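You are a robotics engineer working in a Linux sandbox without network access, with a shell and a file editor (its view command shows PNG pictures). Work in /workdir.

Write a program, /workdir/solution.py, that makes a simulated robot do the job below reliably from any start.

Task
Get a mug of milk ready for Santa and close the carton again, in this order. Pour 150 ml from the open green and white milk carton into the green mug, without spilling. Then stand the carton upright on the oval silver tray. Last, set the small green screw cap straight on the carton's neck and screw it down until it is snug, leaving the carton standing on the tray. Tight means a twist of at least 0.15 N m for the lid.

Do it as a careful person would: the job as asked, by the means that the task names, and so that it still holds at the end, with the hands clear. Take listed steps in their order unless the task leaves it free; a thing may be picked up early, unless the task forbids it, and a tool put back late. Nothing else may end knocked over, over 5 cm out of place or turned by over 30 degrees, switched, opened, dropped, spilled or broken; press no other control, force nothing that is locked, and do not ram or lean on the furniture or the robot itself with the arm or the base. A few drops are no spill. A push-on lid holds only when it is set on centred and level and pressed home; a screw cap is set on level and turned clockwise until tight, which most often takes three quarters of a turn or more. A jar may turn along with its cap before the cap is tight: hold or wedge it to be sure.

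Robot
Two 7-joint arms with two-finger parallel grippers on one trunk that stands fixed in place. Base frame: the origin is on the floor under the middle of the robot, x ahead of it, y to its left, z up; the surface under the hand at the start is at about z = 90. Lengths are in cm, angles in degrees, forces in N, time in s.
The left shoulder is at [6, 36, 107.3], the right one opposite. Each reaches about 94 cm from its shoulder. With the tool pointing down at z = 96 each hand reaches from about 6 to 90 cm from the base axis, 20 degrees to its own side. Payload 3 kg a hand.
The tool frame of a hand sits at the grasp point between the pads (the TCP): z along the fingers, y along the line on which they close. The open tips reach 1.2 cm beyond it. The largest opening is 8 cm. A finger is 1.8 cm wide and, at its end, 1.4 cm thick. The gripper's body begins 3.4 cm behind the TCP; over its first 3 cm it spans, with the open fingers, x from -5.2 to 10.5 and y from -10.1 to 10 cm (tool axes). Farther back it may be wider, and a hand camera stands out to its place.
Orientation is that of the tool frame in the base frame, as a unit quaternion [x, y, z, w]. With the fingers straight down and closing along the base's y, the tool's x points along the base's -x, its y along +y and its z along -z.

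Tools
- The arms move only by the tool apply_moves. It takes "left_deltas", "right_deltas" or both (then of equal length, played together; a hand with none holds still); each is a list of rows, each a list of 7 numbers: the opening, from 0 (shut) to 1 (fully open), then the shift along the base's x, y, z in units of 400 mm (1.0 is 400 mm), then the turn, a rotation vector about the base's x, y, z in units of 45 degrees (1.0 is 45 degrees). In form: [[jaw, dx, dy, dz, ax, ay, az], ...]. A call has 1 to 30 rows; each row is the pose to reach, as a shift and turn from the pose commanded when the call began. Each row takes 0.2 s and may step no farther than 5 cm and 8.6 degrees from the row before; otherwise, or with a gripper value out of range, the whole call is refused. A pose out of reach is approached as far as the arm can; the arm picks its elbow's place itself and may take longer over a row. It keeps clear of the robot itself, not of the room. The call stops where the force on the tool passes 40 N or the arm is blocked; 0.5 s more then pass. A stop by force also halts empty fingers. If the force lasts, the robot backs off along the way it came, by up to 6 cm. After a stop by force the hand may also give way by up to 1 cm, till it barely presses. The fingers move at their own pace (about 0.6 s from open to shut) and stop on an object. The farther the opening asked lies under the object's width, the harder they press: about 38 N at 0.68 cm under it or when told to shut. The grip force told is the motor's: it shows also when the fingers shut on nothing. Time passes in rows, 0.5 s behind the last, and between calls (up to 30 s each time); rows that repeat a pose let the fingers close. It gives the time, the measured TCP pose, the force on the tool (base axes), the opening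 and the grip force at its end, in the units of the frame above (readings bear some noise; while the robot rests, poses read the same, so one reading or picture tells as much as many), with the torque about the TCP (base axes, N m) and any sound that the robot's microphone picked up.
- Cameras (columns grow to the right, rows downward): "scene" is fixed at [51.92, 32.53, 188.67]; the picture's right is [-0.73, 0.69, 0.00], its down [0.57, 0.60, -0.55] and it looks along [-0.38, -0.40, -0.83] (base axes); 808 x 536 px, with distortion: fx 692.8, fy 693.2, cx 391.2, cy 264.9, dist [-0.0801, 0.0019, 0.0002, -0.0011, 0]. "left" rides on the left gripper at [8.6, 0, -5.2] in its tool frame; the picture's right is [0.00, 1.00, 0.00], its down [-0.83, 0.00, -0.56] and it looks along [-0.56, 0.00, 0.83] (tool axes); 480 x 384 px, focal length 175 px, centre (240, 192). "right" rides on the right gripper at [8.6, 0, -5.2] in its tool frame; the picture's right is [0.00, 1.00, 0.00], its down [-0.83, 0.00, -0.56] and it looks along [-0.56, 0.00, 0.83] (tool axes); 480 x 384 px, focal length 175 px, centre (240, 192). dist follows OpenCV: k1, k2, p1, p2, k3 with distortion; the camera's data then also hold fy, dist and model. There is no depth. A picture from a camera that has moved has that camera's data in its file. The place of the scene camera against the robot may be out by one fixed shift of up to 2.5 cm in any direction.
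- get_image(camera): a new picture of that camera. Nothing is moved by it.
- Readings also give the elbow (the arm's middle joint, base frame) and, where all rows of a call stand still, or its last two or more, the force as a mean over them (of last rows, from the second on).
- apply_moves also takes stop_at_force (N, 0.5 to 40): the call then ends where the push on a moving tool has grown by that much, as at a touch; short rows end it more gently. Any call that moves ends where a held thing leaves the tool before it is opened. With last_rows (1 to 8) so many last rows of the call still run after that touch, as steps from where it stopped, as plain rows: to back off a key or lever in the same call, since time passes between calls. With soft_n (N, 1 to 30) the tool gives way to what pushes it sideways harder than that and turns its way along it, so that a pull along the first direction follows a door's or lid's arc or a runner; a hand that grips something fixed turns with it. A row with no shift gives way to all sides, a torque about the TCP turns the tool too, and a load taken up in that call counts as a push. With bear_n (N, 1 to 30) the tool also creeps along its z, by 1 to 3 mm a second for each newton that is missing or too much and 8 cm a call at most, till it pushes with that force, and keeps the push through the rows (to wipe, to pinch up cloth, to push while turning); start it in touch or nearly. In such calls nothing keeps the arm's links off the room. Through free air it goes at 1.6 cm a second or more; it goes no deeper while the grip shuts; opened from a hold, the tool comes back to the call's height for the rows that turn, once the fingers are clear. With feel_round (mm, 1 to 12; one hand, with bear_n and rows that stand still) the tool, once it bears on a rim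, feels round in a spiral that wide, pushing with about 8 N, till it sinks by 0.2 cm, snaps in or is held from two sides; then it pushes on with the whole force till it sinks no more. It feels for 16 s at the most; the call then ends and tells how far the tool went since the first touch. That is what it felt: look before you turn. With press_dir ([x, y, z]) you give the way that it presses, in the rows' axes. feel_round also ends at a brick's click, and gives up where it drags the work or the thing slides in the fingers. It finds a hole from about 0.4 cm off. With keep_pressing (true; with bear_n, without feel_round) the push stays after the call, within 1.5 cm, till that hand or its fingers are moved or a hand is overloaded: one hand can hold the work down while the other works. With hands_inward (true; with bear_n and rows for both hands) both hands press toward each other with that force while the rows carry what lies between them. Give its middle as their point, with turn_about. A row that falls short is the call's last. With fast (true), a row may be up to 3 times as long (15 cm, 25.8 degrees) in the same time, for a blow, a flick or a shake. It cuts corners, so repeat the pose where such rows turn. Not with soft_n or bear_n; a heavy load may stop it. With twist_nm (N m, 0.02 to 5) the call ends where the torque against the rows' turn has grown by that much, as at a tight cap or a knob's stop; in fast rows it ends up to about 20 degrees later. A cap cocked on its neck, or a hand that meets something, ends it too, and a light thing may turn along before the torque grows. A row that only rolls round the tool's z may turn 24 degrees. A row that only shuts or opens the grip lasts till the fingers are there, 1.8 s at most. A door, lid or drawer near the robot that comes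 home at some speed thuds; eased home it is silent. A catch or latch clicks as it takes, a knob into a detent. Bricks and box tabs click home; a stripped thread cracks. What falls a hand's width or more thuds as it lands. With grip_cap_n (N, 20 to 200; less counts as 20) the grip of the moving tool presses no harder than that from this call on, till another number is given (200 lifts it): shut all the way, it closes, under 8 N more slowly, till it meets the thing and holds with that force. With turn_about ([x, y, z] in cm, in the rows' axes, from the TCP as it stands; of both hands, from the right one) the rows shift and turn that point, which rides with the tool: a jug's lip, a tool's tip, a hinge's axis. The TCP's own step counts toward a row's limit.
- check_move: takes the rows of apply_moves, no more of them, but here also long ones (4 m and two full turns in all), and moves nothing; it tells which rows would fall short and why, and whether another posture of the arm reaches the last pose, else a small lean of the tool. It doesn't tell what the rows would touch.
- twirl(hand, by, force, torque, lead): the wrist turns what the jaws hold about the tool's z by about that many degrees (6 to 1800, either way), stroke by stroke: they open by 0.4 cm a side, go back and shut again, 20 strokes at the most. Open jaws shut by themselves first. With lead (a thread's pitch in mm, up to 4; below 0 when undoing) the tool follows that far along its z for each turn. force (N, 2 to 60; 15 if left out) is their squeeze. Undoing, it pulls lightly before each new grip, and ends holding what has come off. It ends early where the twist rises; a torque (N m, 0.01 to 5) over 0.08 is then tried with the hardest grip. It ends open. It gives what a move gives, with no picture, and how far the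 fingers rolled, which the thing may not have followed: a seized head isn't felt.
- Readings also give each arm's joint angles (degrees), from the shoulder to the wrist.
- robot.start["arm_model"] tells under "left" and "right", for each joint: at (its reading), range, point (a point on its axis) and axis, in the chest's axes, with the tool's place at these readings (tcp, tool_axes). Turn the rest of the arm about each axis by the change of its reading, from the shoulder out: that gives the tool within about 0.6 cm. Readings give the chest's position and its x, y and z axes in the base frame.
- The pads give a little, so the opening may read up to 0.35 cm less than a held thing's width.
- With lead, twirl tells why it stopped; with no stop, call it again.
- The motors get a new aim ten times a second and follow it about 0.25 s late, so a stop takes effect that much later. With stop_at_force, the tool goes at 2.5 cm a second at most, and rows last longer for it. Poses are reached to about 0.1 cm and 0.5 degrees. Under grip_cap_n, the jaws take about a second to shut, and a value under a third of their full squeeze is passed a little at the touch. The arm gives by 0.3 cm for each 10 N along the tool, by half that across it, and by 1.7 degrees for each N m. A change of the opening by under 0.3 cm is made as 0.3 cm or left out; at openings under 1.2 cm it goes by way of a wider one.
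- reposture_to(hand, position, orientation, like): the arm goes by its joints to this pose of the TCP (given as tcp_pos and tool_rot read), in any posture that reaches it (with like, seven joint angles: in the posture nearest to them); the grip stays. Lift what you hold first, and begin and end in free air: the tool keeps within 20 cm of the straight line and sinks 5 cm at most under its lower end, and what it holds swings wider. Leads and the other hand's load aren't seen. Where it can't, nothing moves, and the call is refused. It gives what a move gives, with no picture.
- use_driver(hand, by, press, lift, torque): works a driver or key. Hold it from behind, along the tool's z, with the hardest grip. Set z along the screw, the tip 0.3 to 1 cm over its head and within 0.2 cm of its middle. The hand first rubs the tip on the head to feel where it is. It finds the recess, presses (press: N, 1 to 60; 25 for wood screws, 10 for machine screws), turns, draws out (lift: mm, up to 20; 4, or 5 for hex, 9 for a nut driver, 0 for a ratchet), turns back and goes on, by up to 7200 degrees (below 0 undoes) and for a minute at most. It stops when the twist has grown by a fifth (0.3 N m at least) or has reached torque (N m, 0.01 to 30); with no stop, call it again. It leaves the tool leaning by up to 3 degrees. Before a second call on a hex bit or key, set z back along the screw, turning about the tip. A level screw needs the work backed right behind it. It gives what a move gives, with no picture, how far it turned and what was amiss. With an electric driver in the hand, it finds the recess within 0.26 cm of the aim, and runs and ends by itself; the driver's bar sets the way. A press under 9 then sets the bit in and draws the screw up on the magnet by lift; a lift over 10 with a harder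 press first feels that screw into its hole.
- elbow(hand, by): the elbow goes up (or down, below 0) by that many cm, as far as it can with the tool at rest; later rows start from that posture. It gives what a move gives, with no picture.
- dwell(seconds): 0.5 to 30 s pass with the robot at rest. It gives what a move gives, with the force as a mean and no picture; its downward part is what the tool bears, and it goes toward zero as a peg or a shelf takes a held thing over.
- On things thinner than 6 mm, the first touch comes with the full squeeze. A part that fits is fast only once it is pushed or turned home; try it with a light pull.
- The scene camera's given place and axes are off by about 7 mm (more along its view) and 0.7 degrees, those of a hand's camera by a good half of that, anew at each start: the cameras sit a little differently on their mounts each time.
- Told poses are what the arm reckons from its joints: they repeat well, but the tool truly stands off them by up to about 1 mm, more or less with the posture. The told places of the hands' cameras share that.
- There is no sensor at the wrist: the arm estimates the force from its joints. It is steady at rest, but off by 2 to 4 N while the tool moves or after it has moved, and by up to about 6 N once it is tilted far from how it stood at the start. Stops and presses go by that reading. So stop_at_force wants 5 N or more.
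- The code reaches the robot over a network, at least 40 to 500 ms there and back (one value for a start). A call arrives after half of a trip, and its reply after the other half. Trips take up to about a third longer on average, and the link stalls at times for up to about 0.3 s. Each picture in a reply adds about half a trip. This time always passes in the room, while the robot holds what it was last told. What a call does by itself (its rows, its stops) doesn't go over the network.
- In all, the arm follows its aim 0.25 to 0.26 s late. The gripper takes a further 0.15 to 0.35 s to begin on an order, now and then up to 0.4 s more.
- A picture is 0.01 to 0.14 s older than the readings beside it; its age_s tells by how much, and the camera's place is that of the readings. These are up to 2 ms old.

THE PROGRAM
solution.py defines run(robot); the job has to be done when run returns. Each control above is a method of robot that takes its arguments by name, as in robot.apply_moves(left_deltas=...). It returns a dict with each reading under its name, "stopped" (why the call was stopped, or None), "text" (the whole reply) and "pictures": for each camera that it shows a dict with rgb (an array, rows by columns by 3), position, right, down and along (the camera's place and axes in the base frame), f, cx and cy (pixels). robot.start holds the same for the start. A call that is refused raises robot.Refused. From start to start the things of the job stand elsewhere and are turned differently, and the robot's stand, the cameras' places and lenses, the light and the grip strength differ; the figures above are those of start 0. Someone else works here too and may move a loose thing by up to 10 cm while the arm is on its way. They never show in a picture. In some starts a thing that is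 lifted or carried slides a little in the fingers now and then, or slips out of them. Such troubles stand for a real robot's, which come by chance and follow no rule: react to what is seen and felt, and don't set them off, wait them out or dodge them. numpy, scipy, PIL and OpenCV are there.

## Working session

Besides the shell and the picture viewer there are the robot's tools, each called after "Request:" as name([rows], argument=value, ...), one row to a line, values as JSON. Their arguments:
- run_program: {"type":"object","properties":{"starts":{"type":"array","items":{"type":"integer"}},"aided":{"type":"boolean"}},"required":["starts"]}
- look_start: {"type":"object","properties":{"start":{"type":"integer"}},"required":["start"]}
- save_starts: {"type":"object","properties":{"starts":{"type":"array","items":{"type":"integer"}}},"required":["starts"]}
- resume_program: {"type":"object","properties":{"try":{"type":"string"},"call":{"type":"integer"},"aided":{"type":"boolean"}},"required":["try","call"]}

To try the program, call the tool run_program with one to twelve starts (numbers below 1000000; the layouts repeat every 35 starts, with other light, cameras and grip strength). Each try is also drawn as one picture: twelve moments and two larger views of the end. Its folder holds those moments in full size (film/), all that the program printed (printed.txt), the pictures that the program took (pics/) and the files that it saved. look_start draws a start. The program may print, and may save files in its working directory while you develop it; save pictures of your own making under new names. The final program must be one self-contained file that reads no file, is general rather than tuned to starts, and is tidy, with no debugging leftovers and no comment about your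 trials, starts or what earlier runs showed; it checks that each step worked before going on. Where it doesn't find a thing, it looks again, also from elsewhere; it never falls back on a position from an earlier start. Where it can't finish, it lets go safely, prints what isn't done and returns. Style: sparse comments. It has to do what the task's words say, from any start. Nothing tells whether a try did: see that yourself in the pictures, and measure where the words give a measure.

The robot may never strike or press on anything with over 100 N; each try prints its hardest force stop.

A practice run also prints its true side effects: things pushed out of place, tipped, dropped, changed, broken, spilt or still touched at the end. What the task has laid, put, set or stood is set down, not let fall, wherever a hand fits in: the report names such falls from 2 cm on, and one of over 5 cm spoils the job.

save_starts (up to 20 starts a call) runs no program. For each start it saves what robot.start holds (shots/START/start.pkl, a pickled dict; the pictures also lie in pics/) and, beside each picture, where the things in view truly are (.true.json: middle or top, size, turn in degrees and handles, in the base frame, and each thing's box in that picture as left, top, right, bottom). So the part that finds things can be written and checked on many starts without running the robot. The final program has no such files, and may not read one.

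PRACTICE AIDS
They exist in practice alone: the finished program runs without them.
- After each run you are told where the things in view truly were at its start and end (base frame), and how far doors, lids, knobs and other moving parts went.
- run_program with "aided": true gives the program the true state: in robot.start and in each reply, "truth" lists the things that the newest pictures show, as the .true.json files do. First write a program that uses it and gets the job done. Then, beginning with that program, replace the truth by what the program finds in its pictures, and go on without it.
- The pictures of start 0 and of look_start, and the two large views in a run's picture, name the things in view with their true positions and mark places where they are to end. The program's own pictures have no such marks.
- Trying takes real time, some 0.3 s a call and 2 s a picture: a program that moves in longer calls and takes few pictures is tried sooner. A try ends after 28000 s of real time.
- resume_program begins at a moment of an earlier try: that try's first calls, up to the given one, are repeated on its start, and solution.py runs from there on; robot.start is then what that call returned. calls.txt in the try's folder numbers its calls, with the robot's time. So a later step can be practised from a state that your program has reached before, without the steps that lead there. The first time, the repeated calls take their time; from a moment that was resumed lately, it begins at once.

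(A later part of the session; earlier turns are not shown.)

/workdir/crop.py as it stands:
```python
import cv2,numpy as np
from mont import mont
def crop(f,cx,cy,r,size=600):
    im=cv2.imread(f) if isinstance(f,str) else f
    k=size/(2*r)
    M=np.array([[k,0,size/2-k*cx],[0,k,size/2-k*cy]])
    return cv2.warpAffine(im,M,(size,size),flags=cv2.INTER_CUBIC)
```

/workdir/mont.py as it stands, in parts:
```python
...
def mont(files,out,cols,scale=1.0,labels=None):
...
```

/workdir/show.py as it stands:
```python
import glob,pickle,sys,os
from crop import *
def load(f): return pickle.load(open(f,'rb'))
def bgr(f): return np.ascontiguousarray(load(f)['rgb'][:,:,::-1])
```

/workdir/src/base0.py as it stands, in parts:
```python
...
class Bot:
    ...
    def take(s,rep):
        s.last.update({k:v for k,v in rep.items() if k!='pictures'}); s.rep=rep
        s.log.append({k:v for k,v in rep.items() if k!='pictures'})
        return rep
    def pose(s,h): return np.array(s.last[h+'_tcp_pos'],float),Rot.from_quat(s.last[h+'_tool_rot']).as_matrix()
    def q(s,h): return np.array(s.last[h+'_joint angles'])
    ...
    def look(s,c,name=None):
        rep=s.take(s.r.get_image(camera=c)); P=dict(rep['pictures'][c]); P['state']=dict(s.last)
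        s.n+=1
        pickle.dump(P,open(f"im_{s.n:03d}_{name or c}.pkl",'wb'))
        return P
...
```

```bash
cd /workdir; cut -c1-250 runs/009_start13/printed.txt | sed -n '8,27p'; python3 -c "
from show import *
d='runs/009_start13/'
f=sorted(glob.glob(d+'im*t.pkl'))
f=[f[k] for k in (2,4,5,6,7,8,10,11,14,15,16,17)]
mont([bgr(x) for x in f],'v/a.png',4,1,[x[-16:] for x in f])
"
```

```text
go left t=17.9 err [ 0.02  0.04 -0.05] [ 0.   0.  -0.1] q [ 63.5  17.    5.2 109.9 133.5  46.4  34.3] F [-0.2, -1.9, -4.4] T [0.19, -0.17, 0.25] w 6.66 36.9 stop None pics [] 4.6s
go left t=19.3 err [ 0.05 -0.    0.01] [-0.1 -0.1 -0.2] q [ 63.   19.5   5.4 110.5 134.9  48.7  31.4] F [0.9, -2.0, -2.8] T [0.23, -0.23, 0.27] w 6.65 37.5 stop None pics [] 2.4s
go left t=21.6 err [ 0.06 -0.04  2.53] [0.1 0.1 0.1] q [ 62.8  20.4   5.6 110.7 135.4  49.4  30.3] F [0.4, -3.9, -3.9] T [-0.02, -0.33, 0.42] w 6.65 37.2 stop stopped in row 8 (left hand): the force on the tool changed by as much as was asked; the co
[{'name': 'milk carton', 'centre': [26.7, -34.9, 103.6], 'size': [6.9, 6.9, 23.3], 'yaw': -100.0, 'tilt': 0, 'foot_top_z': [91.9, 115.3]}] [{'name': 'silver tray', 'centre': [27.4, -38.8, 91.7], 'size': [32.5, 21.2, 3.5], 'yaw': -80.0, 'tilt': 0, 'fo
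go left t=24.1 err [-0.01 -0.01  0.  ] [-0.  -0.1 -0. ] q [ 62.8  20.4   5.6 110.6 135.4  49.4  30.3] F [-0.6, -2.8, 0.4] T [-0.04, -0.19, 0.31] w 7.94 0.1 stop None pics [] 2.3s
[{'name': 'milk carton', 'centre': [26.7, -34.9, 103.6], 'size': [6.9, 6.9, 23.3], 'yaw': -100.0, 'tilt': 0, 'foot_top_z': [91.9, 115.2]}]
go left t=26.2 err [ 0.   -0.   -0.02] [ 0.   0.1 -0.1] q [ 58.8  11.7   4.7 123.6 133.1  55.2  30.1] F [-1.3, -0.1, -0.9] T [-0.07, -0.33, 0.38] w 7.94 0.1 stop None pics [] 1.4s
[{'name': 'milk carton', 'centre': [26.7, -34.9, 103.6], 'size': [6.9, 6.9, 23.3], 'yaw': -100.0, 'tilt': 0, 'foot_top_z': [91.9, 115.2]}]
go left t=29.3 err [-0.09  0.02 -0.06] [0.3 0.2 0.1] q [ 33.9  -9.  -16.1 138.3  86.7  89.7  50.7] F [-0.9, -2.2, 1.0] T [0.15, -0.24, 0.21] w 7.94 0.0 stop None pics [] 2.1s
go right t=32.1 err [0.01 0.04 0.02] [-0.4 -0.2 -0.1] q [  9.8 -43.1  15.2 124.7   9.9  97.3 -17.7] F [-1.0, -0.9, -0.3] T [0.14, -0.11, 0.11] w 8.0 0.0 stop None pics [] 2.5s
[{'name': 'lid', 'centre': [26.0, -18.0, 90.5], 'size': [2.7, 2.7, 1.1], 'yaw': -90.0, 'tilt': 0, 'foot_top_z': [90.0, 91.1]}]
go right t=34.9 err [-0.01  0.01 -0.01] [-0.1  0.4  0.4] q [ 27.5 -53.8   9.  143.4   7.3  90.5 -57.6] F [-0.2, -0.1, -0.7] T [0.05, -0.09, -0.01] w 4.8 0.1 stop None pics [] 1.9s
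go right t=37.7 err [-0.01 -0.03  0.01] [-0.2 -0.  -0.2] q [ 13.  -51.   36.3 173.5  33.5  56.7 -72.6] F [-0.4, 0.1, 0.1] T [0.03, 0.13, -0.06] w 4.8 0.1 stop None pics [] 2.0s
go right t=40.0 err [-0.02 -0.05 -0.03] [ 0.3 -0.2  0.2] q [ -3.2 -55.2  61.2 173.8  57.8  58.7 -87.1] F [-0.5, -0.2, 0.3] T [0.05, 0.04, 0.04] w 4.8 0.0 stop None pics [] 1.6s
go right t=43.5 err [-0.01  0.02  0.01] [0. 0. 0.] q [ -3.1 -55.2  61.1 173.8  57.7  58.7 -87.1] F [-0.5, -0.1, 0.1] T [0.04, 0.08, 0.04] w 2.63 17.9 stop None pics [] 2.6s
go right t=45.7 err [ 0.   -0.03  0.02] [-0.   0.  -0.2] q [ -2.  -62.5  52.7 171.6  49.8  68.1 -85. ] F [-1.4, 0.3, -2.3] T [-0.06, -0.08, 0.02] w 2.63 18.0 stop None pics [] 2.2s
[{'name': 'lid', 'centre': [26.0, -18.0, 95.1], 'size': [2.7, 2.7, 1.1], 'yaw': -90.0, 'tilt': 0, 'foot_top_z': [94.6, 95.7]}]
go right t=48.4 err [0.02 0.01 0.03] [0. 0. 0.] q [-10.1 -64.   28.  139.6  25.6 100.7 -82.2] F [-0.6, 0.1, -2.5] T [-0.02, 0.12, 0.05] w 2.63 17.6 stop None pics [] 2.8s
go right t=50.2 err [-0.02  0.06 -0.04] [0.2 0.2 0.2] q [-14.2 -65.2   8.5 146.    8.   99.3 -99.7] F [-0.4, 1.0, -0.9] T [0.04, 0.15, 0.13] w 2.63 18.4 stop None pics [] 2.0s
go left t=53.4 err [-0.03 -0.01 -0.09] [-0.2 -0.3  0.1] q [ 53.9   8.7   8.8 125.8 132.2  54.7  30.6] F [0.9, -1.2, -2.5] T [-0.12, 0.03, 0.18] w 7.94 0.1 stop None pics [] 3.0s
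```

View /workdir/v/a.png

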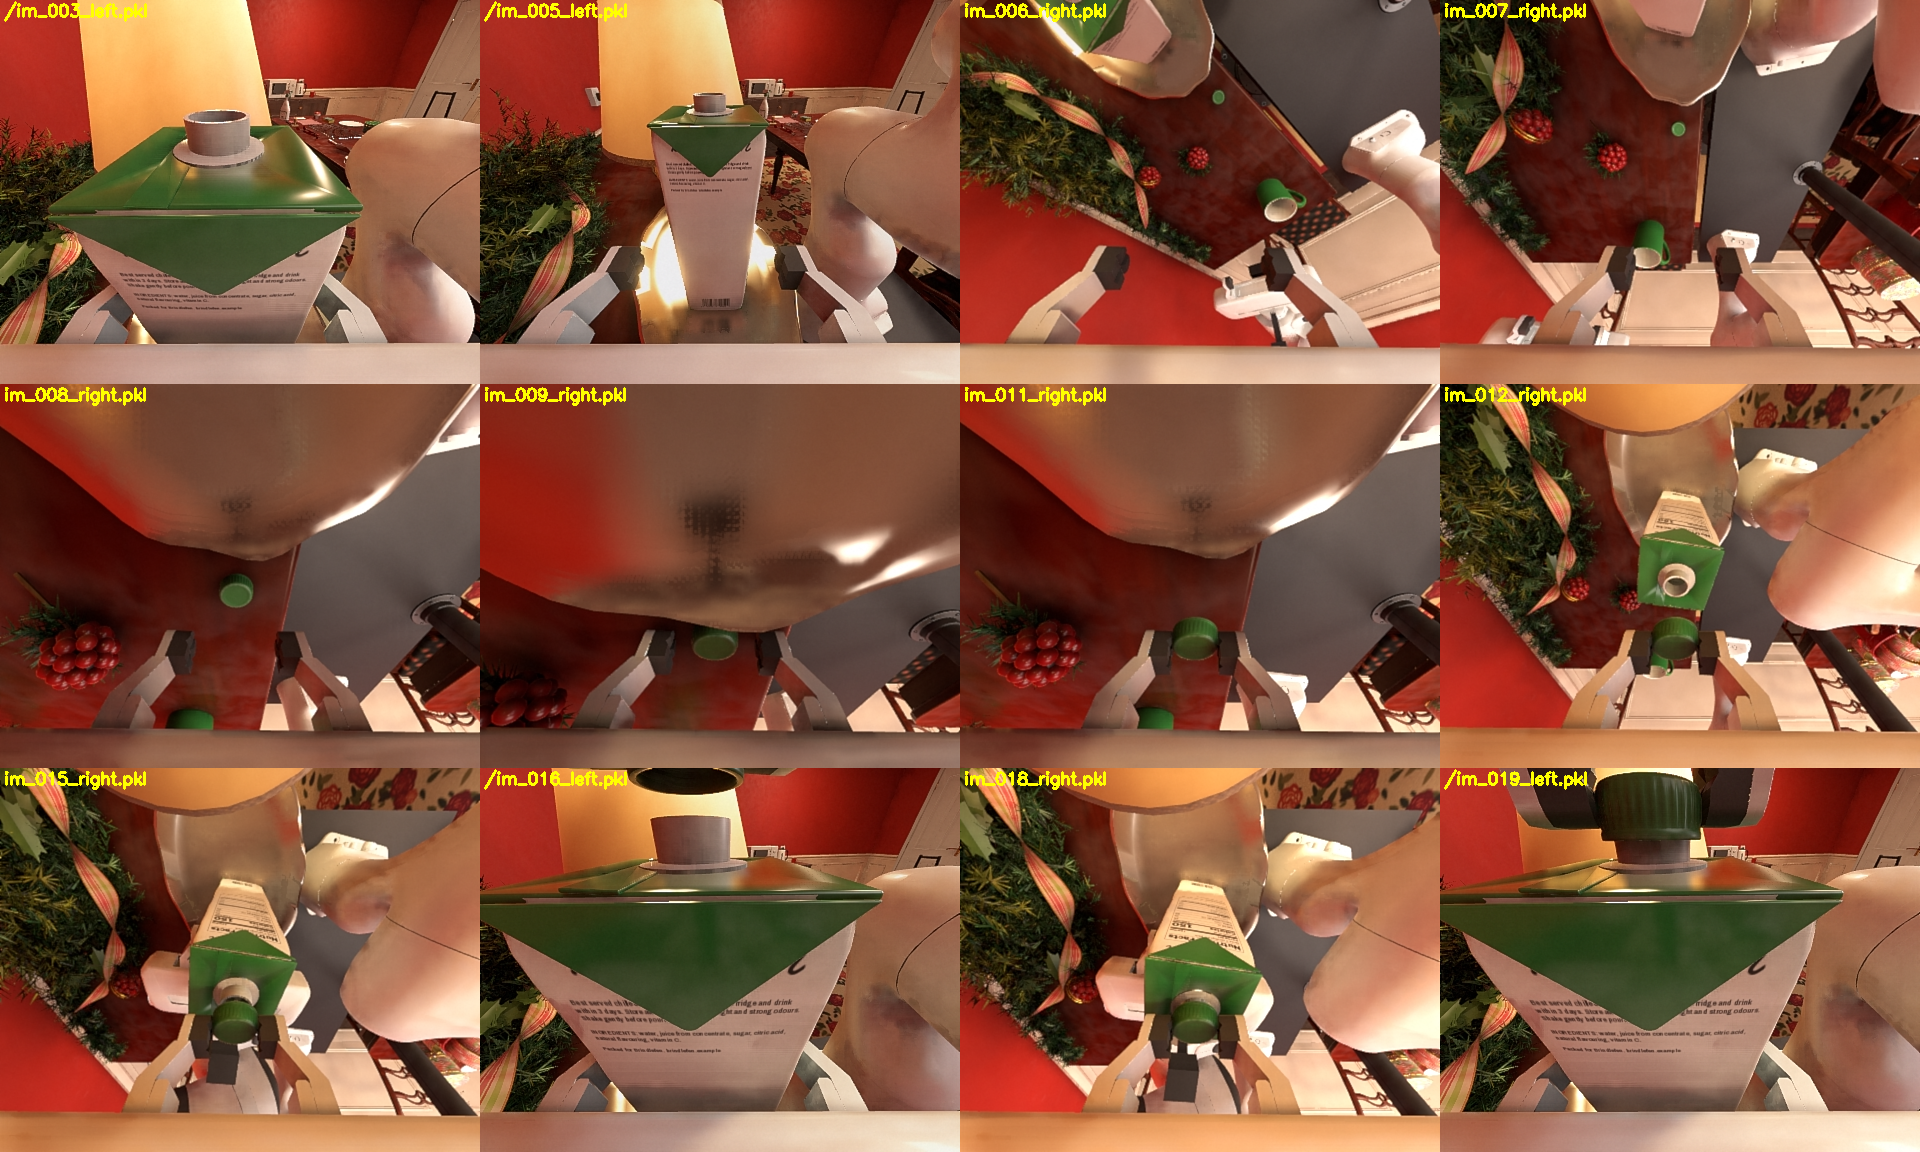

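```bash
cd /workdir; cat > src/e7.py <<'E'
def extra(r): print('   >>',r['stopped'],{k:v for k,v in r.items() if not k.startswith(('left_','right_','chest','time','head','text','truth','pictures','stopped'))},[l for l in r['text'].split('\n') if not l.startswith(('left_','right_','chest','time','head'))])
def th(b,n):
    return [t for t in b.rep.get('truth',[]) if t['name']==n]
def run(robot):
    np.set_printoptions(precision=2,suppress=True,linewidth=200)
    b=Bot(robot); b.jaw={'left':0,'right':0}
    for i in range(7):
        r=b.take(b.r.twirl(hand='right',by=180,force=15,torque=0.2,lead=3)); extra(r); print(r['time'],b.pose('right')[0],b.q('right'),r['right_torque'],r['right_contact_force'],r['right_gripper_width'])
        b.look('left'); print(th(b,'lid'),th(b,'milk carton'))
    b.look('right')
E
cat src/base0.py src/e7.py > solution.py
```

```text
(no output)
```

Request:
resume_program(try="runs/009_start13", call=46, aided=true)

```text
start 13: the program ran to its end; ended at 173 s after 15 calls; force stops 0; side effects: milk is still touched; picture: runs/010_start13/film.png
truly, at the start (base frame, cm): milk carton middle [28.0, -7.3, 101.6], turned -128.0 degrees; mug middle [32.5, 11.2, 94.7], turned 136.0 degrees; silver tray middle [27.4, -38.8, 91.7], turned -80.0 degrees; fir garland middle [58.2, -45.2, 103.3], turned -90.0 degrees; berry sprig middle [40.9, -13.5, 92.7], turned -80.0 degrees; table lamp middle [29.9, -59.8, 107.5], turned -90.0 degrees
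truly, at the end (base frame, cm): milk carton middle [26.7, -34.9, 103.6], turned -100.0 degrees; mug middle [32.5, 11.2, 94.7], turned 136.0 degrees; silver tray middle [27.4, -38.8, 91.7], turned -80.0 degrees; lid middle [26.7, -34.9, 115.1], turned 2.0 degrees; table lamp middle [29.9, -59.8, 107.5], turned -90.0 degrees; berry sprig middle [40.9, -13.5, 92.7], turned -80.0 degrees; fir garland middle [58.2, -45.2, 103.3], turned -90.0 degrees; wide sideboard drawer middle [41.7, -61.0, 75.9], slid to 0.0 (shut 0.0, open 34.0)
truly, parts that move: left sideboard drawer slides from 0 (shut) to 340 (open) mm: 0 at the start, 0 to 0 on the way, 0 at the end; wide sideboard drawer slides from 0 (shut) to 340 (open) mm: 0 at the start, 0 to 0 on the way, 0 at the end
op_z': [114.5, 115.6]}] [{'name': 'milk carton', 'centre': [26.7, -34.9, 103.6], 'size': [6.9, 6.9, 23.3], 'yaw': -100.0, 'tilt': 0, 'foot_top_z': [91.9, 115.3]}]
   >> the twist at the wrist rose to the torque asked for {'fingers rolled': 2.0, 'strokes': 2} ['fingers rolled: 2.0', 'strokes: 2', 'stopped: the twist at the wrist rose to the torque asked for']
132.4 [ 26.76 -34.96 116.05] [  20.5  -68.8  -10.2  154.9   -9.4   93.7 -102.6] [0.03, -0.09, 0.08] [-0.4, 0.3, -1.3] 4.16
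[{'name': 'lid', 'centre': [26.7, -34.9, 115.1], 'size': [2.7, 2.7, 1.1], 'yaw': 1.0, 'tilt': 0, 'foot_top_z': [114.5, 115.6]}] [{'name': 'milk carton', 'centre': [26.7, -34.9, 103.6], 'size': [6.9, 6.9, 23.3], 'yaw': -100.0, 'tilt': 0, 'foot_top_z': [91.9, 115.3]}]
   >> the twist at the wrist rose to the torque asked for {'fingers rolled': 2.0, 'strokes': 2} ['fingers rolled: 2.0', 'strokes: 2', 'stopped: the twist at the wrist rose to the torque asked for']
145.7 [ 26.78 -34.99 116.07] [  19.7  -68.7   -9.8  155.    -9.1   93.5 -100.3] [0.12, 0.05, 0.02] [0.0, -0.2, -1.8] 4.16
[{'name': 'lid', 'centre': [26.7, -34.9, 115.1], 'size': [2.7, 2.7, 1.1], 'yaw': 1.0, 'tilt': 0, 'foot_top_z': [114.5, 115.6]}] [{'name': 'milk carton', 'centre': [26.7, -34.9, 103.6], 'size': [6.9, 6.9, 23.3], 'yaw': -100.0, 'tilt': 0, 'foot_top_z': [91.9, 115.3]}]
   >> the twist at the wrist rose to the torque asked for {'fingers rolled': 2.0, 'strokes': 2} ['fingers rolled: 2.0', 'strokes: 2', 'stopped: the twist at the wrist rose to the torque asked for']
158.6 [ 26.78 -35.02 116.08] [ 18.9 -68.6  -9.4 155.   -8.7  93.4 -98. ] [0.07, -0.02, 0.04] [-1.0, -0.4, -1.4] 4.15
[{'name': 'lid', 'centre': [26.7, -34.9, 115.1], 'size': [2.7, 2.7, 1.1], 'yaw': 1.0, 'tilt': 0, 'foot_top_z': [114.5, 115.6]}] [{'name': 'milk carton', 'centre': [26.7, -34.9, 103.6], 'size': [6.9, 6.9, 23.3], 'yaw': -100.0, 'tilt': 0, 'foot_top_z': [91.9, 115.3]}]
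   >> the twist at the wrist rose to the torque asked for {'fingers rolled': 1.0, 'strokes': 2} ['fingers rolled: 1.0', 'strokes: 2', 'stopped: the twist at the wrist rose to the torque asked for']
171.8 [ 26.8  -35.05 116.09] [ 18.1 -68.5  -8.9 155.   -8.4  93.4 -95.6] [0.09, 0.0, 0.09] [-0.5, -0.3, -1.7] 4.14
[{'name': 'lid', 'centre': [26.7, -34.9, 115.1], 'size': [2.7, 2.7, 1.1], 'yaw': 2.0, 'tilt': 0, 'foot_top_z': [114.5, 115.6]}] [{'name': 'milk carton', 'centre': [26.7, -34.9, 103.6], 'size': [6.9, 6.9, 23.3], 'yaw': -100.0, 'tilt': 0, 'foot_top_z': [91.9, 115.3]}]
```

```bash
cd /workdir; ls; cat src/base0.py; cat runs/010_start13/printed.txt | head -40; ls runs/010_start13
```

```text
crop.py
k1.py
kin.py
mont.py
pics
runs
shots
show.py
solution.py
src
start0
summ.py
v
import time, pickle
import numpy as np, cv2
from scipy.spatial.transform import Rotation as Rot
UP=np.array([0,0,1.])
def unit(v):
    v=np.asarray(v,float); return v/np.linalg.norm(v)
def rotv(v): return Rot.from_rotvec(np.asarray(v,float),degrees=True).as_matrix()
def rvec(R): return Rot.from_matrix(R).as_rotvec(degrees=True)
def heading(a): return np.array([np.cos(np.radians(a)),np.sin(np.radians(a)),0.])
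def frame(z,x):
    z=unit(z); x=unit(np.asarray(x,float)-z*np.dot(x,z)); return np.column_stack([x,np.cross(z,x),z])
def down(a): return frame(-UP,heading(a))
CAM=np.array([8.6,0,-5.2]); CAMR=np.array([[0,1,0],[-.827,0,-.562],[-.562,0,.827]]).T
def cam_pose(eye,target,img_down):
    z=unit(np.asarray(target,float)-eye); y=unit(np.asarray(img_down,float)-z*np.dot(img_down,z)); C=np.column_stack([np.cross(y,z),y,z])
    R=Rot.from_matrix(C@CAMR.T).as_matrix(); return np.asarray(eye,float)-R@CAM,R
class Bot:
    def __init__(s,robot):
        s.r=robot; s.last=dict(robot.start); s.jaw={'left':1.,'right':1.}; s.n=0; s.log=[]
    def take(s,rep):
        s.last.update({k:v for k,v in rep.items() if k!='pictures'}); s.rep=rep
        s.log.append({k:v for k,v in rep.items() if k!='pictures'})
        return rep
    def pose(s,h): return np.array(s.last[h+'_tcp_pos'],float),Rot.from_quat(s.last[h+'_tool_rot']).as_matrix()
    def q(s,h): return np.array(s.last[h+'_joint angles'])
    def go(s,h,p=None,R=None,jaw=None,step=3.5,turn=7,hold=0,**kw):
        if jaw is not None: s.jaw[h]=jaw
        p0,R0=s.pose(h); p=p0 if p is None else np.asarray(p,float); R=R0 if R is None else R
        d=p-p0; w=rvec(R@R0.T)
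        n=max(1,int(np.ceil(max(np.linalg.norm(d)/step,np.linalg.norm(w)/turn))))
        k=int(np.ceil(n/(30-hold))); n=int(np.ceil(n/k))
        for j in range(k):
            rows=[[s.jaw[h],*(d/k*(i+1)/n/40),*(w/k*(i+1)/n/45)] for i in range(n)]
            rows+=[rows[-1]]*hold
            t=time.time()
            rep=s.take(s.r.apply_moves(**{h+'_deltas':[[float(x) for x in r] for r in rows]},**kw))
            if rep['stopped']: break
        p1,R1=s.pose(h)
        print(f"go {h} t={s.last['time']} err {np.round(p1-p,2)} {np.round(rvec(R1@R.T),1)} q {s.q(h)} F {s.last[h+'_contact_force']} T {s.last[h+'_torque']} w {s.last[h+'_gripper_width']} {s.last[h+'_gripper_force']} stop {rep['stopped']} pics {list(rep.get('pictures',{}))} {time.time()-t:.1f}s")
        return rep
    def look(s,c,name=None):
        rep=s.take(s.r.get_image(camera=c)); P=dict(rep['pictures'][c]); P['state']=dict(s.last)
        s.n+=1
        pickle.dump(P,open(f"im_{s.n:03d}_{name or c}.pkl",'wb'))
        return P
def truth(robot):
    return {t['name']:t for t in robot.start['truth']}
   >> None {'fingers rolled': 180.0, 'strokes': 2} ['fingers rolled: 180.0', 'strokes: 2']
82.0 [ 26.73 -34.94 116.12] [-16.7 -69.3  11.1 154.9  10.7  94.  -41.8] [0.02, -0.09, -0.01] [-1.3, 0.0, -1.0] 4.15
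[{'name': 'lid', 'centre': [26.7, -34.9, 115.2], 'size': [2.7, 2.7, 1.1], 'yaw': 89.0, 'tilt': 0, 'foot_top_z': [114.6, 115.7]}] [{'name': 'milk carton', 'centre': [26.7, -34.9, 103.6], 'size': [6.9, 6.9, 23.3], 'yaw': -100.0, 'tilt': 0, 'foot_top_z': [91.9, 115.3]}]
   >> the twist at the wrist rose to the torque asked for {'fingers rolled': 64.0, 'strokes': 3} ['fingers rolled: 64.0', 'strokes: 3', 'stopped: the twist at the wrist rose to the torque asked for']
106.6 [ 26.77 -35.   116.04] [  22.   -69.   -11.3  154.9  -10.2   93.9 -107.5] [0.13, 0.0, -0.04] [-0.8, -0.7, -0.7] 4.15
[{'name': 'lid', 'centre': [26.7, -34.9, 115.1], 'size': [2.7, 2.7, 1.1], 'yaw': 4.0, 'tilt': 0, 'foot_top_z': [114.5, 115.6]}] [{'name': 'milk carton', 'centre': [26.7, -34.9, 103.6], 'size': [6.9, 6.9, 23.3], 'yaw': -100.0, 'tilt': 0, 'foot_top_z': [91.9, 115.3]}]
   >> the twist at the wrist rose to the torque asked for {'fingers rolled': 2.0, 'strokes': 2} ['fingers rolled: 2.0', 'strokes: 2', 'stopped: the twist at the wrist rose to the torque asked for']
119.5 [ 26.79 -34.99 116.05] [  21.4  -68.8  -10.9  154.8   -9.9   93.8 -105.4] [0.1, -0.04, 0.08] [-1.7, -1.2, -0.7] 4.15
[{'name': 'lid', 'centre': [26.7, -34.9, 115.1], 'size': [2.7, 2.7, 1.1], 'yaw': 1.0, 'tilt': 0, 'foot_top_z': [114.5, 115.6]}] [{'name': 'milk carton', 'centre': [26.7, -34.9, 103.6], 'size': [6.9, 6.9, 23.3], 'yaw': -100.0, 'tilt': 0, 'foot_top_z': [91.9, 115.3]}]
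   >> the twist at the wrist rose to the torque asked for {'fingers rolled': 2.0, 'strokes': 2} ['fingers rolled: 2.0', 'strokes: 2', 'stopped: the twist at the wrist rose to the torque asked for']
132.4 [ 26.76 -34.96 116.05] [  20.5  -68.8  -10.2  154.9   -9.4   93.7 -102.6] [0.03, -0.09, 0.08] [-0.4, 0.3, -1.3] 4.16
[{'name': 'lid', 'centre': [26.7, -34.9, 115.1], 'size': [2.7, 2.7, 1.1], 'yaw': 1.0, 'tilt': 0, 'foot_top_z': [114.5, 115.6]}] [{'name': 'milk carton', 'centre': [26.7, -34.9, 103.6], 'size': [6.9, 6.9, 23.3], 'yaw': -100.0, 'tilt': 0, 'foot_top_z': [91.9, 115.3]}]
   >> the twist at the wrist rose to the torque asked for {'fingers rolled': 2.0, 'strokes': 2} ['fingers rolled: 2.0', 'strokes: 2', 'stopped: the twist at the wrist rose to the torque asked for']
145.7 [ 26.78 -34.99 116.07] [  19.7  -68.7   -9.8  155.    -9.1   93.5 -100.3] [0.12, 0.05, 0.02] [0.0, -0.2, -1.8] 4.16
[{'name': 'lid', 'centre': [26.7, -34.9, 115.1], 'size': [2.7, 2.7, 1.1], 'yaw': 1.0, 'tilt': 0, 'foot_top_z': [114.5, 115.6]}] [{'name': 'milk carton', 'centre': [26.7, -34.9, 103.6], 'size': [6.9, 6.9, 23.3], 'yaw': -100.0, 'tilt': 0, 'foot_top_z': [91.9, 115.3]}]
   >> the twist at the wrist rose to the torque asked for {'fingers rolled': 2.0, 'strokes': 2} ['fingers rolled: 2.0', 'strokes: 2', 'stopped: the twist at the wrist rose to the torque asked for']
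158.6 [ 26.78 -35.02 116.08] [ 18.9 -68.6  -9.4 155.   -8.7  93.4 -98. ] [0.07, -0.02, 0.04] [-1.0, -0.4, -1.4] 4.15
[{'name': 'lid', 'centre': [26.7, -34.9, 115.1], 'size': [2.7, 2.7, 1.1], 'yaw': 1.0, 'tilt': 0, 'foot_top_z': [114.5, 115.6]}] [{'name': 'milk carton', 'centre': [26.7, -34.9, 103.6], 'size': [6.9, 6.9, 23.3], 'yaw': -100.0, 'tilt': 0, 'foot_top_z': [91.9, 115.3]}]
   >> the twist at the wrist rose to the torque asked for {'fingers rolled': 1.0, 'strokes': 2} ['fingers rolled: 1.0', 'strokes: 2', 'stopped: the twist at the wrist rose to the torque asked for']
171.8 [ 26.8  -35.05 116.09] [ 18.1 -68.5  -8.9 155.   -8.4  93.4 -95.6] [0.09, 0.0, 0.09] [-0.5, -0.3, -1.7] 4.14
[{'name': 'lid', 'centre': [26.7, -34.9, 115.1], 'size': [2.7, 2.7, 1.1], 'yaw': 2.0, 'tilt': 0, 'foot_top_z': [114.5, 115.6]}] [{'name': 'milk carton', 'centre': [26.7, -34.9, 103.6], 'size': [6.9, 6.9, 23.3], 'yaw': -100.0, 'tilt': 0, 'foot_top_z': [91.9, 115.3]}]
calls.txt
film
film.png
im_001_left.pkl
im_002_left.pkl
im_003_left.pkl
im_004_left.pkl
im_005_left.pkl
im_006_left.pkl
im_007_left.pkl
im_008_right.pkl
pics
printed.txt
solution.py
```

```bash
cd /workdir; cat src/e4.py; cat src/e6.py; cat src/e7.py; cat kin.py mont.py crop.py show.py
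```

```text
def run(robot):
    np.set_printoptions(precision=2,suppress=True,linewidth=200)
    b=Bot(robot); T=truth(robot)
    c=np.array(T['milk carton']['centre'])*[1,1,0]; m=np.array(T['mug']['centre'])*[1,1,0]; t=np.array(T['silver tray']['centre'])
    h=(T['milk carton']['yaw']+170)%90-170; d=heading(h); ZG=105.5
    b.go('left',c-10*d+125*UP,down(h))
    b.go('left',c-10*d+118*UP,frame(d,UP))
    b.go('right',[38,-28,135],down(240))
    b.go('left',c-7*d+ZG*UP); b.look('left')
    b.go('left',c-0.6*d+ZG*UP,step=1.5)
    b.go('left',jaw=0,hold=4); b.look('left')
    b.go('left',c-0.6*d+(ZG+3)*UP,step=1); b.look('left')
    hp=-100; d=heading(hp); a=heading(hp-90)
    lipL=np.array([113.3-ZG,0,0.6])
    def pose(tilt):
        s,cs=np.sin(np.radians(tilt)),np.cos(np.radians(tilt))
        ax=UP*cs+a*s; lo=a*cs-UP*s; R=frame(d,ax)
        z=max(23.3*cs+2.55*s+97,103.6)
        lip=m-(1.0+max(0,60-tilt)*.15)*a-0.8*d+z*UP
        return lip-0.9*lo-R@lipL,R
    b.go('left',b.pose('left')[0]+9*UP)
    p,R=pose(0); p[2]=117.5
    b.go('left',p,R,step=2.5,turn=4)
    b.go('left',*pose(30),step=2,turn=4)
    b.go('left',*pose(55),step=2,turn=4)
    v=heading(hp+160); eye=m-8*v+109.5*UP
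    Rr=frame(v*np.sin(np.radians(20))-UP*np.cos(np.radians(20)),heading(hp+70))
    pr=eye-Rr@CAM
    b.go('right',pr-8*v+15*UP,Rr); b.look('right')
    b.go('right',pr,Rr); b.look('right'); b.look('scene')
    for tilt in (65,72,78,80,82,83,84,85,86,87,88):
        b.go('left',*pose(tilt),step=1,turn=1); b.look('right',f'right{tilt}');b.look('left',f'left{tilt}')
        r=b.take(b.r.dwell(seconds=2)); print(tilt,r['left_mean force'],r['left_torque'],[l for l in r['text'].split('\n') if not l.startswith(('left_','right_','chest','time'))])
    b.look('scene'); b.look('right')
def extra(r): print('   >>',r['stopped'],[l for l in r['text'].split('\n') if not l.startswith(('left_','right_','chest','time','head'))])
def th(b,n):
    return [t for t in b.rep.get('truth',[]) if t['name']==n]
def run(robot):
    np.set_printoptions(precision=2,suppress=True,linewidth=200)
    b=Bot(robot); T=truth(robot)
    c=np.array(T['milk carton']['centre'])*[1,1,0]; m=np.array(T['mug']['centre'])*[1,1,0]; t=np.array(T['silver tray']['centre'])*[1,1,0]
    h=(T['milk carton']['yaw']+170)%90-170; d=heading(h); ZG=105.5
    b.go('left',c-10*d+125*UP,down(h))
    b.go('left',c-10*d+118*UP,frame(d,UP))
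    b.go('right',[45,-45,138],down(200))
    b.go('left',c-7*d+ZG*UP); b.look('left')
    b.go('left',c-0.6*d+ZG*UP,step=1.5)
    b.go('left',jaw=0,hold=4); b.look('left')
    b.go('left',c-0.6*d+(ZG+6)*UP,step=1.5)
    d=heading(-100); g=t+4*heading(100)
    b.go('left',g-0.6*d+(ZG+6)*UP,frame(d,UP),step=2.5,turn=4)
    b.go('left',g-0.6*d+(ZG+3)*UP,step=1)
    b.go('left',g-0.6*d+(ZG-.5)*UP,step=.25,stop_at_force=8); b.look('left'); print(th(b,'milk carton'),th(b,'silver tray'),b.pose('left')[0])
    b.go('left',jaw=1,hold=4); b.look('left'); print(th(b,'milk carton'))
    p,R=b.pose('left')
    b.go('left',p-7*d,step=1.5); b.look('left'); print(th(b,'milk carton'))
    C=th(b,'milk carton')[0]; top=C['foot_top_z'][1]; g=np.array(C['centre'])*[1,1,0]
    b.go('left',[42,3,116],frame(heading(-110),UP))
    b.go('right',[32,-18,128],down(220)); b.look('right'); print(th(b,'lid'))
    k=np.array(th(b,'lid')[0]['centre'])*[1,1,0]
    b.go('right',k+120*UP,down(270),jaw=.6); b.look('right')
    b.go('right',k+96*UP); b.look('right')
    b.go('right',k+91.5*UP,step=1); b.look('right')
    b.go('right',jaw=0,hold=5,grip_cap_n=20); b.look('right')
    b.go('right',k+96*UP,step=1); b.look('right'); print(th(b,'lid'))
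    b.go('right',k+(top+6)*UP)
    b.go('right',g+(top+6)*UP); b.look('right')
    ZH=top-9.3
    b.go('left',g-9*d+(ZH+3)*UP,frame(d,UP))
    b.go('left',g-7*d+ZH*UP); b.look('left')
    b.go('left',g-0.6*d+ZH*UP,step=1.5)
    b.go('left',jaw=0,hold=4); b.look('left'); print(th(b,'milk carton'))
    g=np.array(th(b,'milk carton')[0]['centre'])*[1,1,0]
    b.go('right',g+(top+2.2)*UP,step=1); b.look('right'); b.look('left'); b.look('scene')
    extra(b.go('right',g+(top)*UP,step=.15,stop_at_force=6)); b.look('right'); b.look('left'); print(th(b,'lid'),b.pose('right')[0],top)
def extra(r): print('   >>',r['stopped'],{k:v for k,v in r.items() if not k.startswith(('left_','right_','chest','time','head','text','truth','pictures','stopped'))},[l for l in r['text'].split('\n') if not l.startswith(('left_','right_','chest','time','head'))])
def th(b,n):
    return [t for t in b.rep.get('truth',[]) if t['name']==n]
def run(robot):
    np.set_printoptions(precision=2,suppress=True,linewidth=200)
    b=Bot(robot); b.jaw={'left':0,'right':0}
    for i in range(7):
        r=b.take(b.r.twirl(hand='right',by=180,force=15,torque=0.2,lead=3)); extra(r); print(r['time'],b.pose('right')[0],b.q('right'),r['right_torque'],r['right_contact_force'],r['right_gripper_width'])
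        b.look('left'); print(th(b,'lid'),th(b,'milk carton'))
    b.look('right')
import sys; sys.path.insert(0,'/workdir/src')
from base0 import *
np.set_printoptions(precision=1,suppress=True,linewidth=200)
D=pickle.load(open('/workdir/shots/0/start.pkl','rb'))
def rod(a,t):
    K=np.array([[0,-a[2],a[1]],[a[2],0,-a[0]],[-a[1],a[0],0]]); return np.eye(3)+np.sin(t)*K+(1-np.cos(t))*K@K
class Arm:
    def __init__(s,h,D=D):
        m=D['arm_model'][h]; c=np.array(D['chest position'])
        s.at=np.array(m['at']); s.rng=np.array(m['range']); s.pt=np.array(m['point'])+c; s.ax=np.array([unit(a) for a in m['axis']])
        s.tcp=np.array(m['tcp'])+c; s.R=Rot.from_matrix(np.array(m['tool_axes']).T).as_matrix()
    def fk(s,q):
        R=np.eye(3); t=np.zeros(3); P=[];A=[]
        for i in range(7):
            p=R@s.pt[i]+t; a=R@s.ax[i]; P.append(p);A.append(a)
            Q=rod(a,np.radians(q[i]-s.at[i])); R=Q@R; t=Q@(t-p)+p
        return R@s.tcp+t,R@s.R,np.array(P),np.array(A)
    def jac(s,q):
        p,R,P,A=s.fk(q); return p,R,np.vstack([np.cross(A,p-P).T/30,A.T])
    def ik(s,p,R,q,it=60,margin=3,pull=None):
        q=np.array(q,float)
        for i in range(it):
            p0,R0,J=s.jac(q); e=np.r_[(p-p0)/30,np.radians(rvec(R@R0.T))]
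            if np.linalg.norm(e)<1e-4: return q,True
            n=np.linalg.norm(e)
            if n>.4: e*=.4/n
            dq=J.T@np.linalg.solve(J@J.T+1e-4*np.eye(6),e)
            q=np.clip(q+np.degrees(dq),s.rng[:,0]+margin,s.rng[:,1]-margin)
        return q,False
    def spheres(s,q):
        p,R,P,A=s.fk(q); S=[]
        sh,el,w=P[1],P[3],P[4]; f=unit(w-el)
        for t in np.linspace(0,1,4): S.append((*(sh+(P[2]-sh)*t),6))
        for t in (-7,0,7): S.append((*(el+A[3]*t),6))
        fa=A[4]*np.sign(A[4]@f)
        for t,o,r in ((26,0,6),(20,3,5),(14,6,3.5),(8,8,3.5),(0,8,5.2),(0,0,5.2)): S.append((*(w-fa*t+A[5]*o),r))
        for t in (26-4.5,18,13): S.append((*(p-R[:,2]*t),4.8))
        return np.array(S)
import sys,cv2,numpy as np
def mont(files,out,cols,scale=1.0,labels=None):
    ims=[cv2.imread(f) if isinstance(f,str) else f for f in files]
    ims=[cv2.resize(i,None,fx=scale,fy=scale,interpolation=cv2.INTER_AREA if scale<1 else cv2.INTER_CUBIC) for i in ims]
    h=max(i.shape[0] for i in ims);w=max(i.shape[1] for i in ims)
    rows=(len(ims)+cols-1)//cols
    M=np.zeros((rows*h,cols*w,3),np.uint8)
    for k,i in enumerate(ims):
        i=i.copy()
        if labels: cv2.putText(i,str(labels[k]),(4,16),cv2.FONT_HERSHEY_SIMPLEX,0.55,(0,255,255),2)
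        M[k//cols*h:k//cols*h+i.shape[0],k%cols*w:k%cols*w+i.shape[1]]=i
    cv2.imwrite(out,M)
if __name__=='__main__':
    import os
    mont(sys.argv[4:],sys.argv[1],int(sys.argv[2]),float(sys.argv[3]),[os.path.basename(f)[:-4] for f in sys.argv[4:]])
import cv2,numpy as np
from mont import mont
def crop(f,cx,cy,r,size=600):
    im=cv2.imread(f) if isinstance(f,str) else f
    k=size/(2*r)
    M=np.array([[k,0,size/2-k*cx],[0,k,size/2-k*cy]])
    return cv2.warpAffine(im,M,(size,size),flags=cv2.INTER_CUBIC)
import glob,pickle,sys,os
from crop import *
def load(f): return pickle.load(open(f,'rb'))
def bgr(f): return np.ascontiguousarray(load(f)['rgb'][:,:,::-1])
```

```bash
cd /workdir; cat > t1.py <<'E'
from show import *
fs=sorted(glob.glob('runs/009_start13/im_*.pkl'))
print([os.path.basename(f) for f in fs])
mont([bgr(f) for f in fs if 'scene' not in f][:20],'v/a.png',4,1.0,[os.path.basename(f) for f in fs if 'scene' not in f][:20])
fs=sorted(glob.glob('runs/004_start10/im_*.pkl'))
print([os.path.basename(f) for f in fs])
mont([bgr(f) for f in fs if 'scene' not in f][:20],'v/b.png',4,1.0,[os.path.basename(f) for f in fs if 'scene' not in f][:20])
E
python t1.py
```

```text
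['im_001_left.pkl', 'im_002_left.pkl', 'im_003_left.pkl', 'im_004_left.pkl', 'im_005_left.pkl', 'im_006_right.pkl', 'im_007_right.pkl', 'im_008_right.pkl', 'im_009_right.pkl', 'im_010_right.pkl', 'im_011_right.pkl', 'im_012_right.pkl', 'im_013_left.pkl', 'im_014_left.pkl', 'im_015_right.pkl', 'im_016_left.pkl', 'im_017_scene.pkl', 'im_018_right.pkl', 'im_019_left.pkl']
['im_001_left.pkl', 'im_002_left.pkl', 'im_003_left.pkl', 'im_004_left.pkl', 'im_005_left.pkl', 'im_006_left.pkl', 'im_007_left.pkl', 'im_008_left.pkl', 'im_009_left.pkl', 'im_010_right.pkl', 'im_011_right.pkl', 'im_012_right.pkl', 'im_013_scene.pkl']
```

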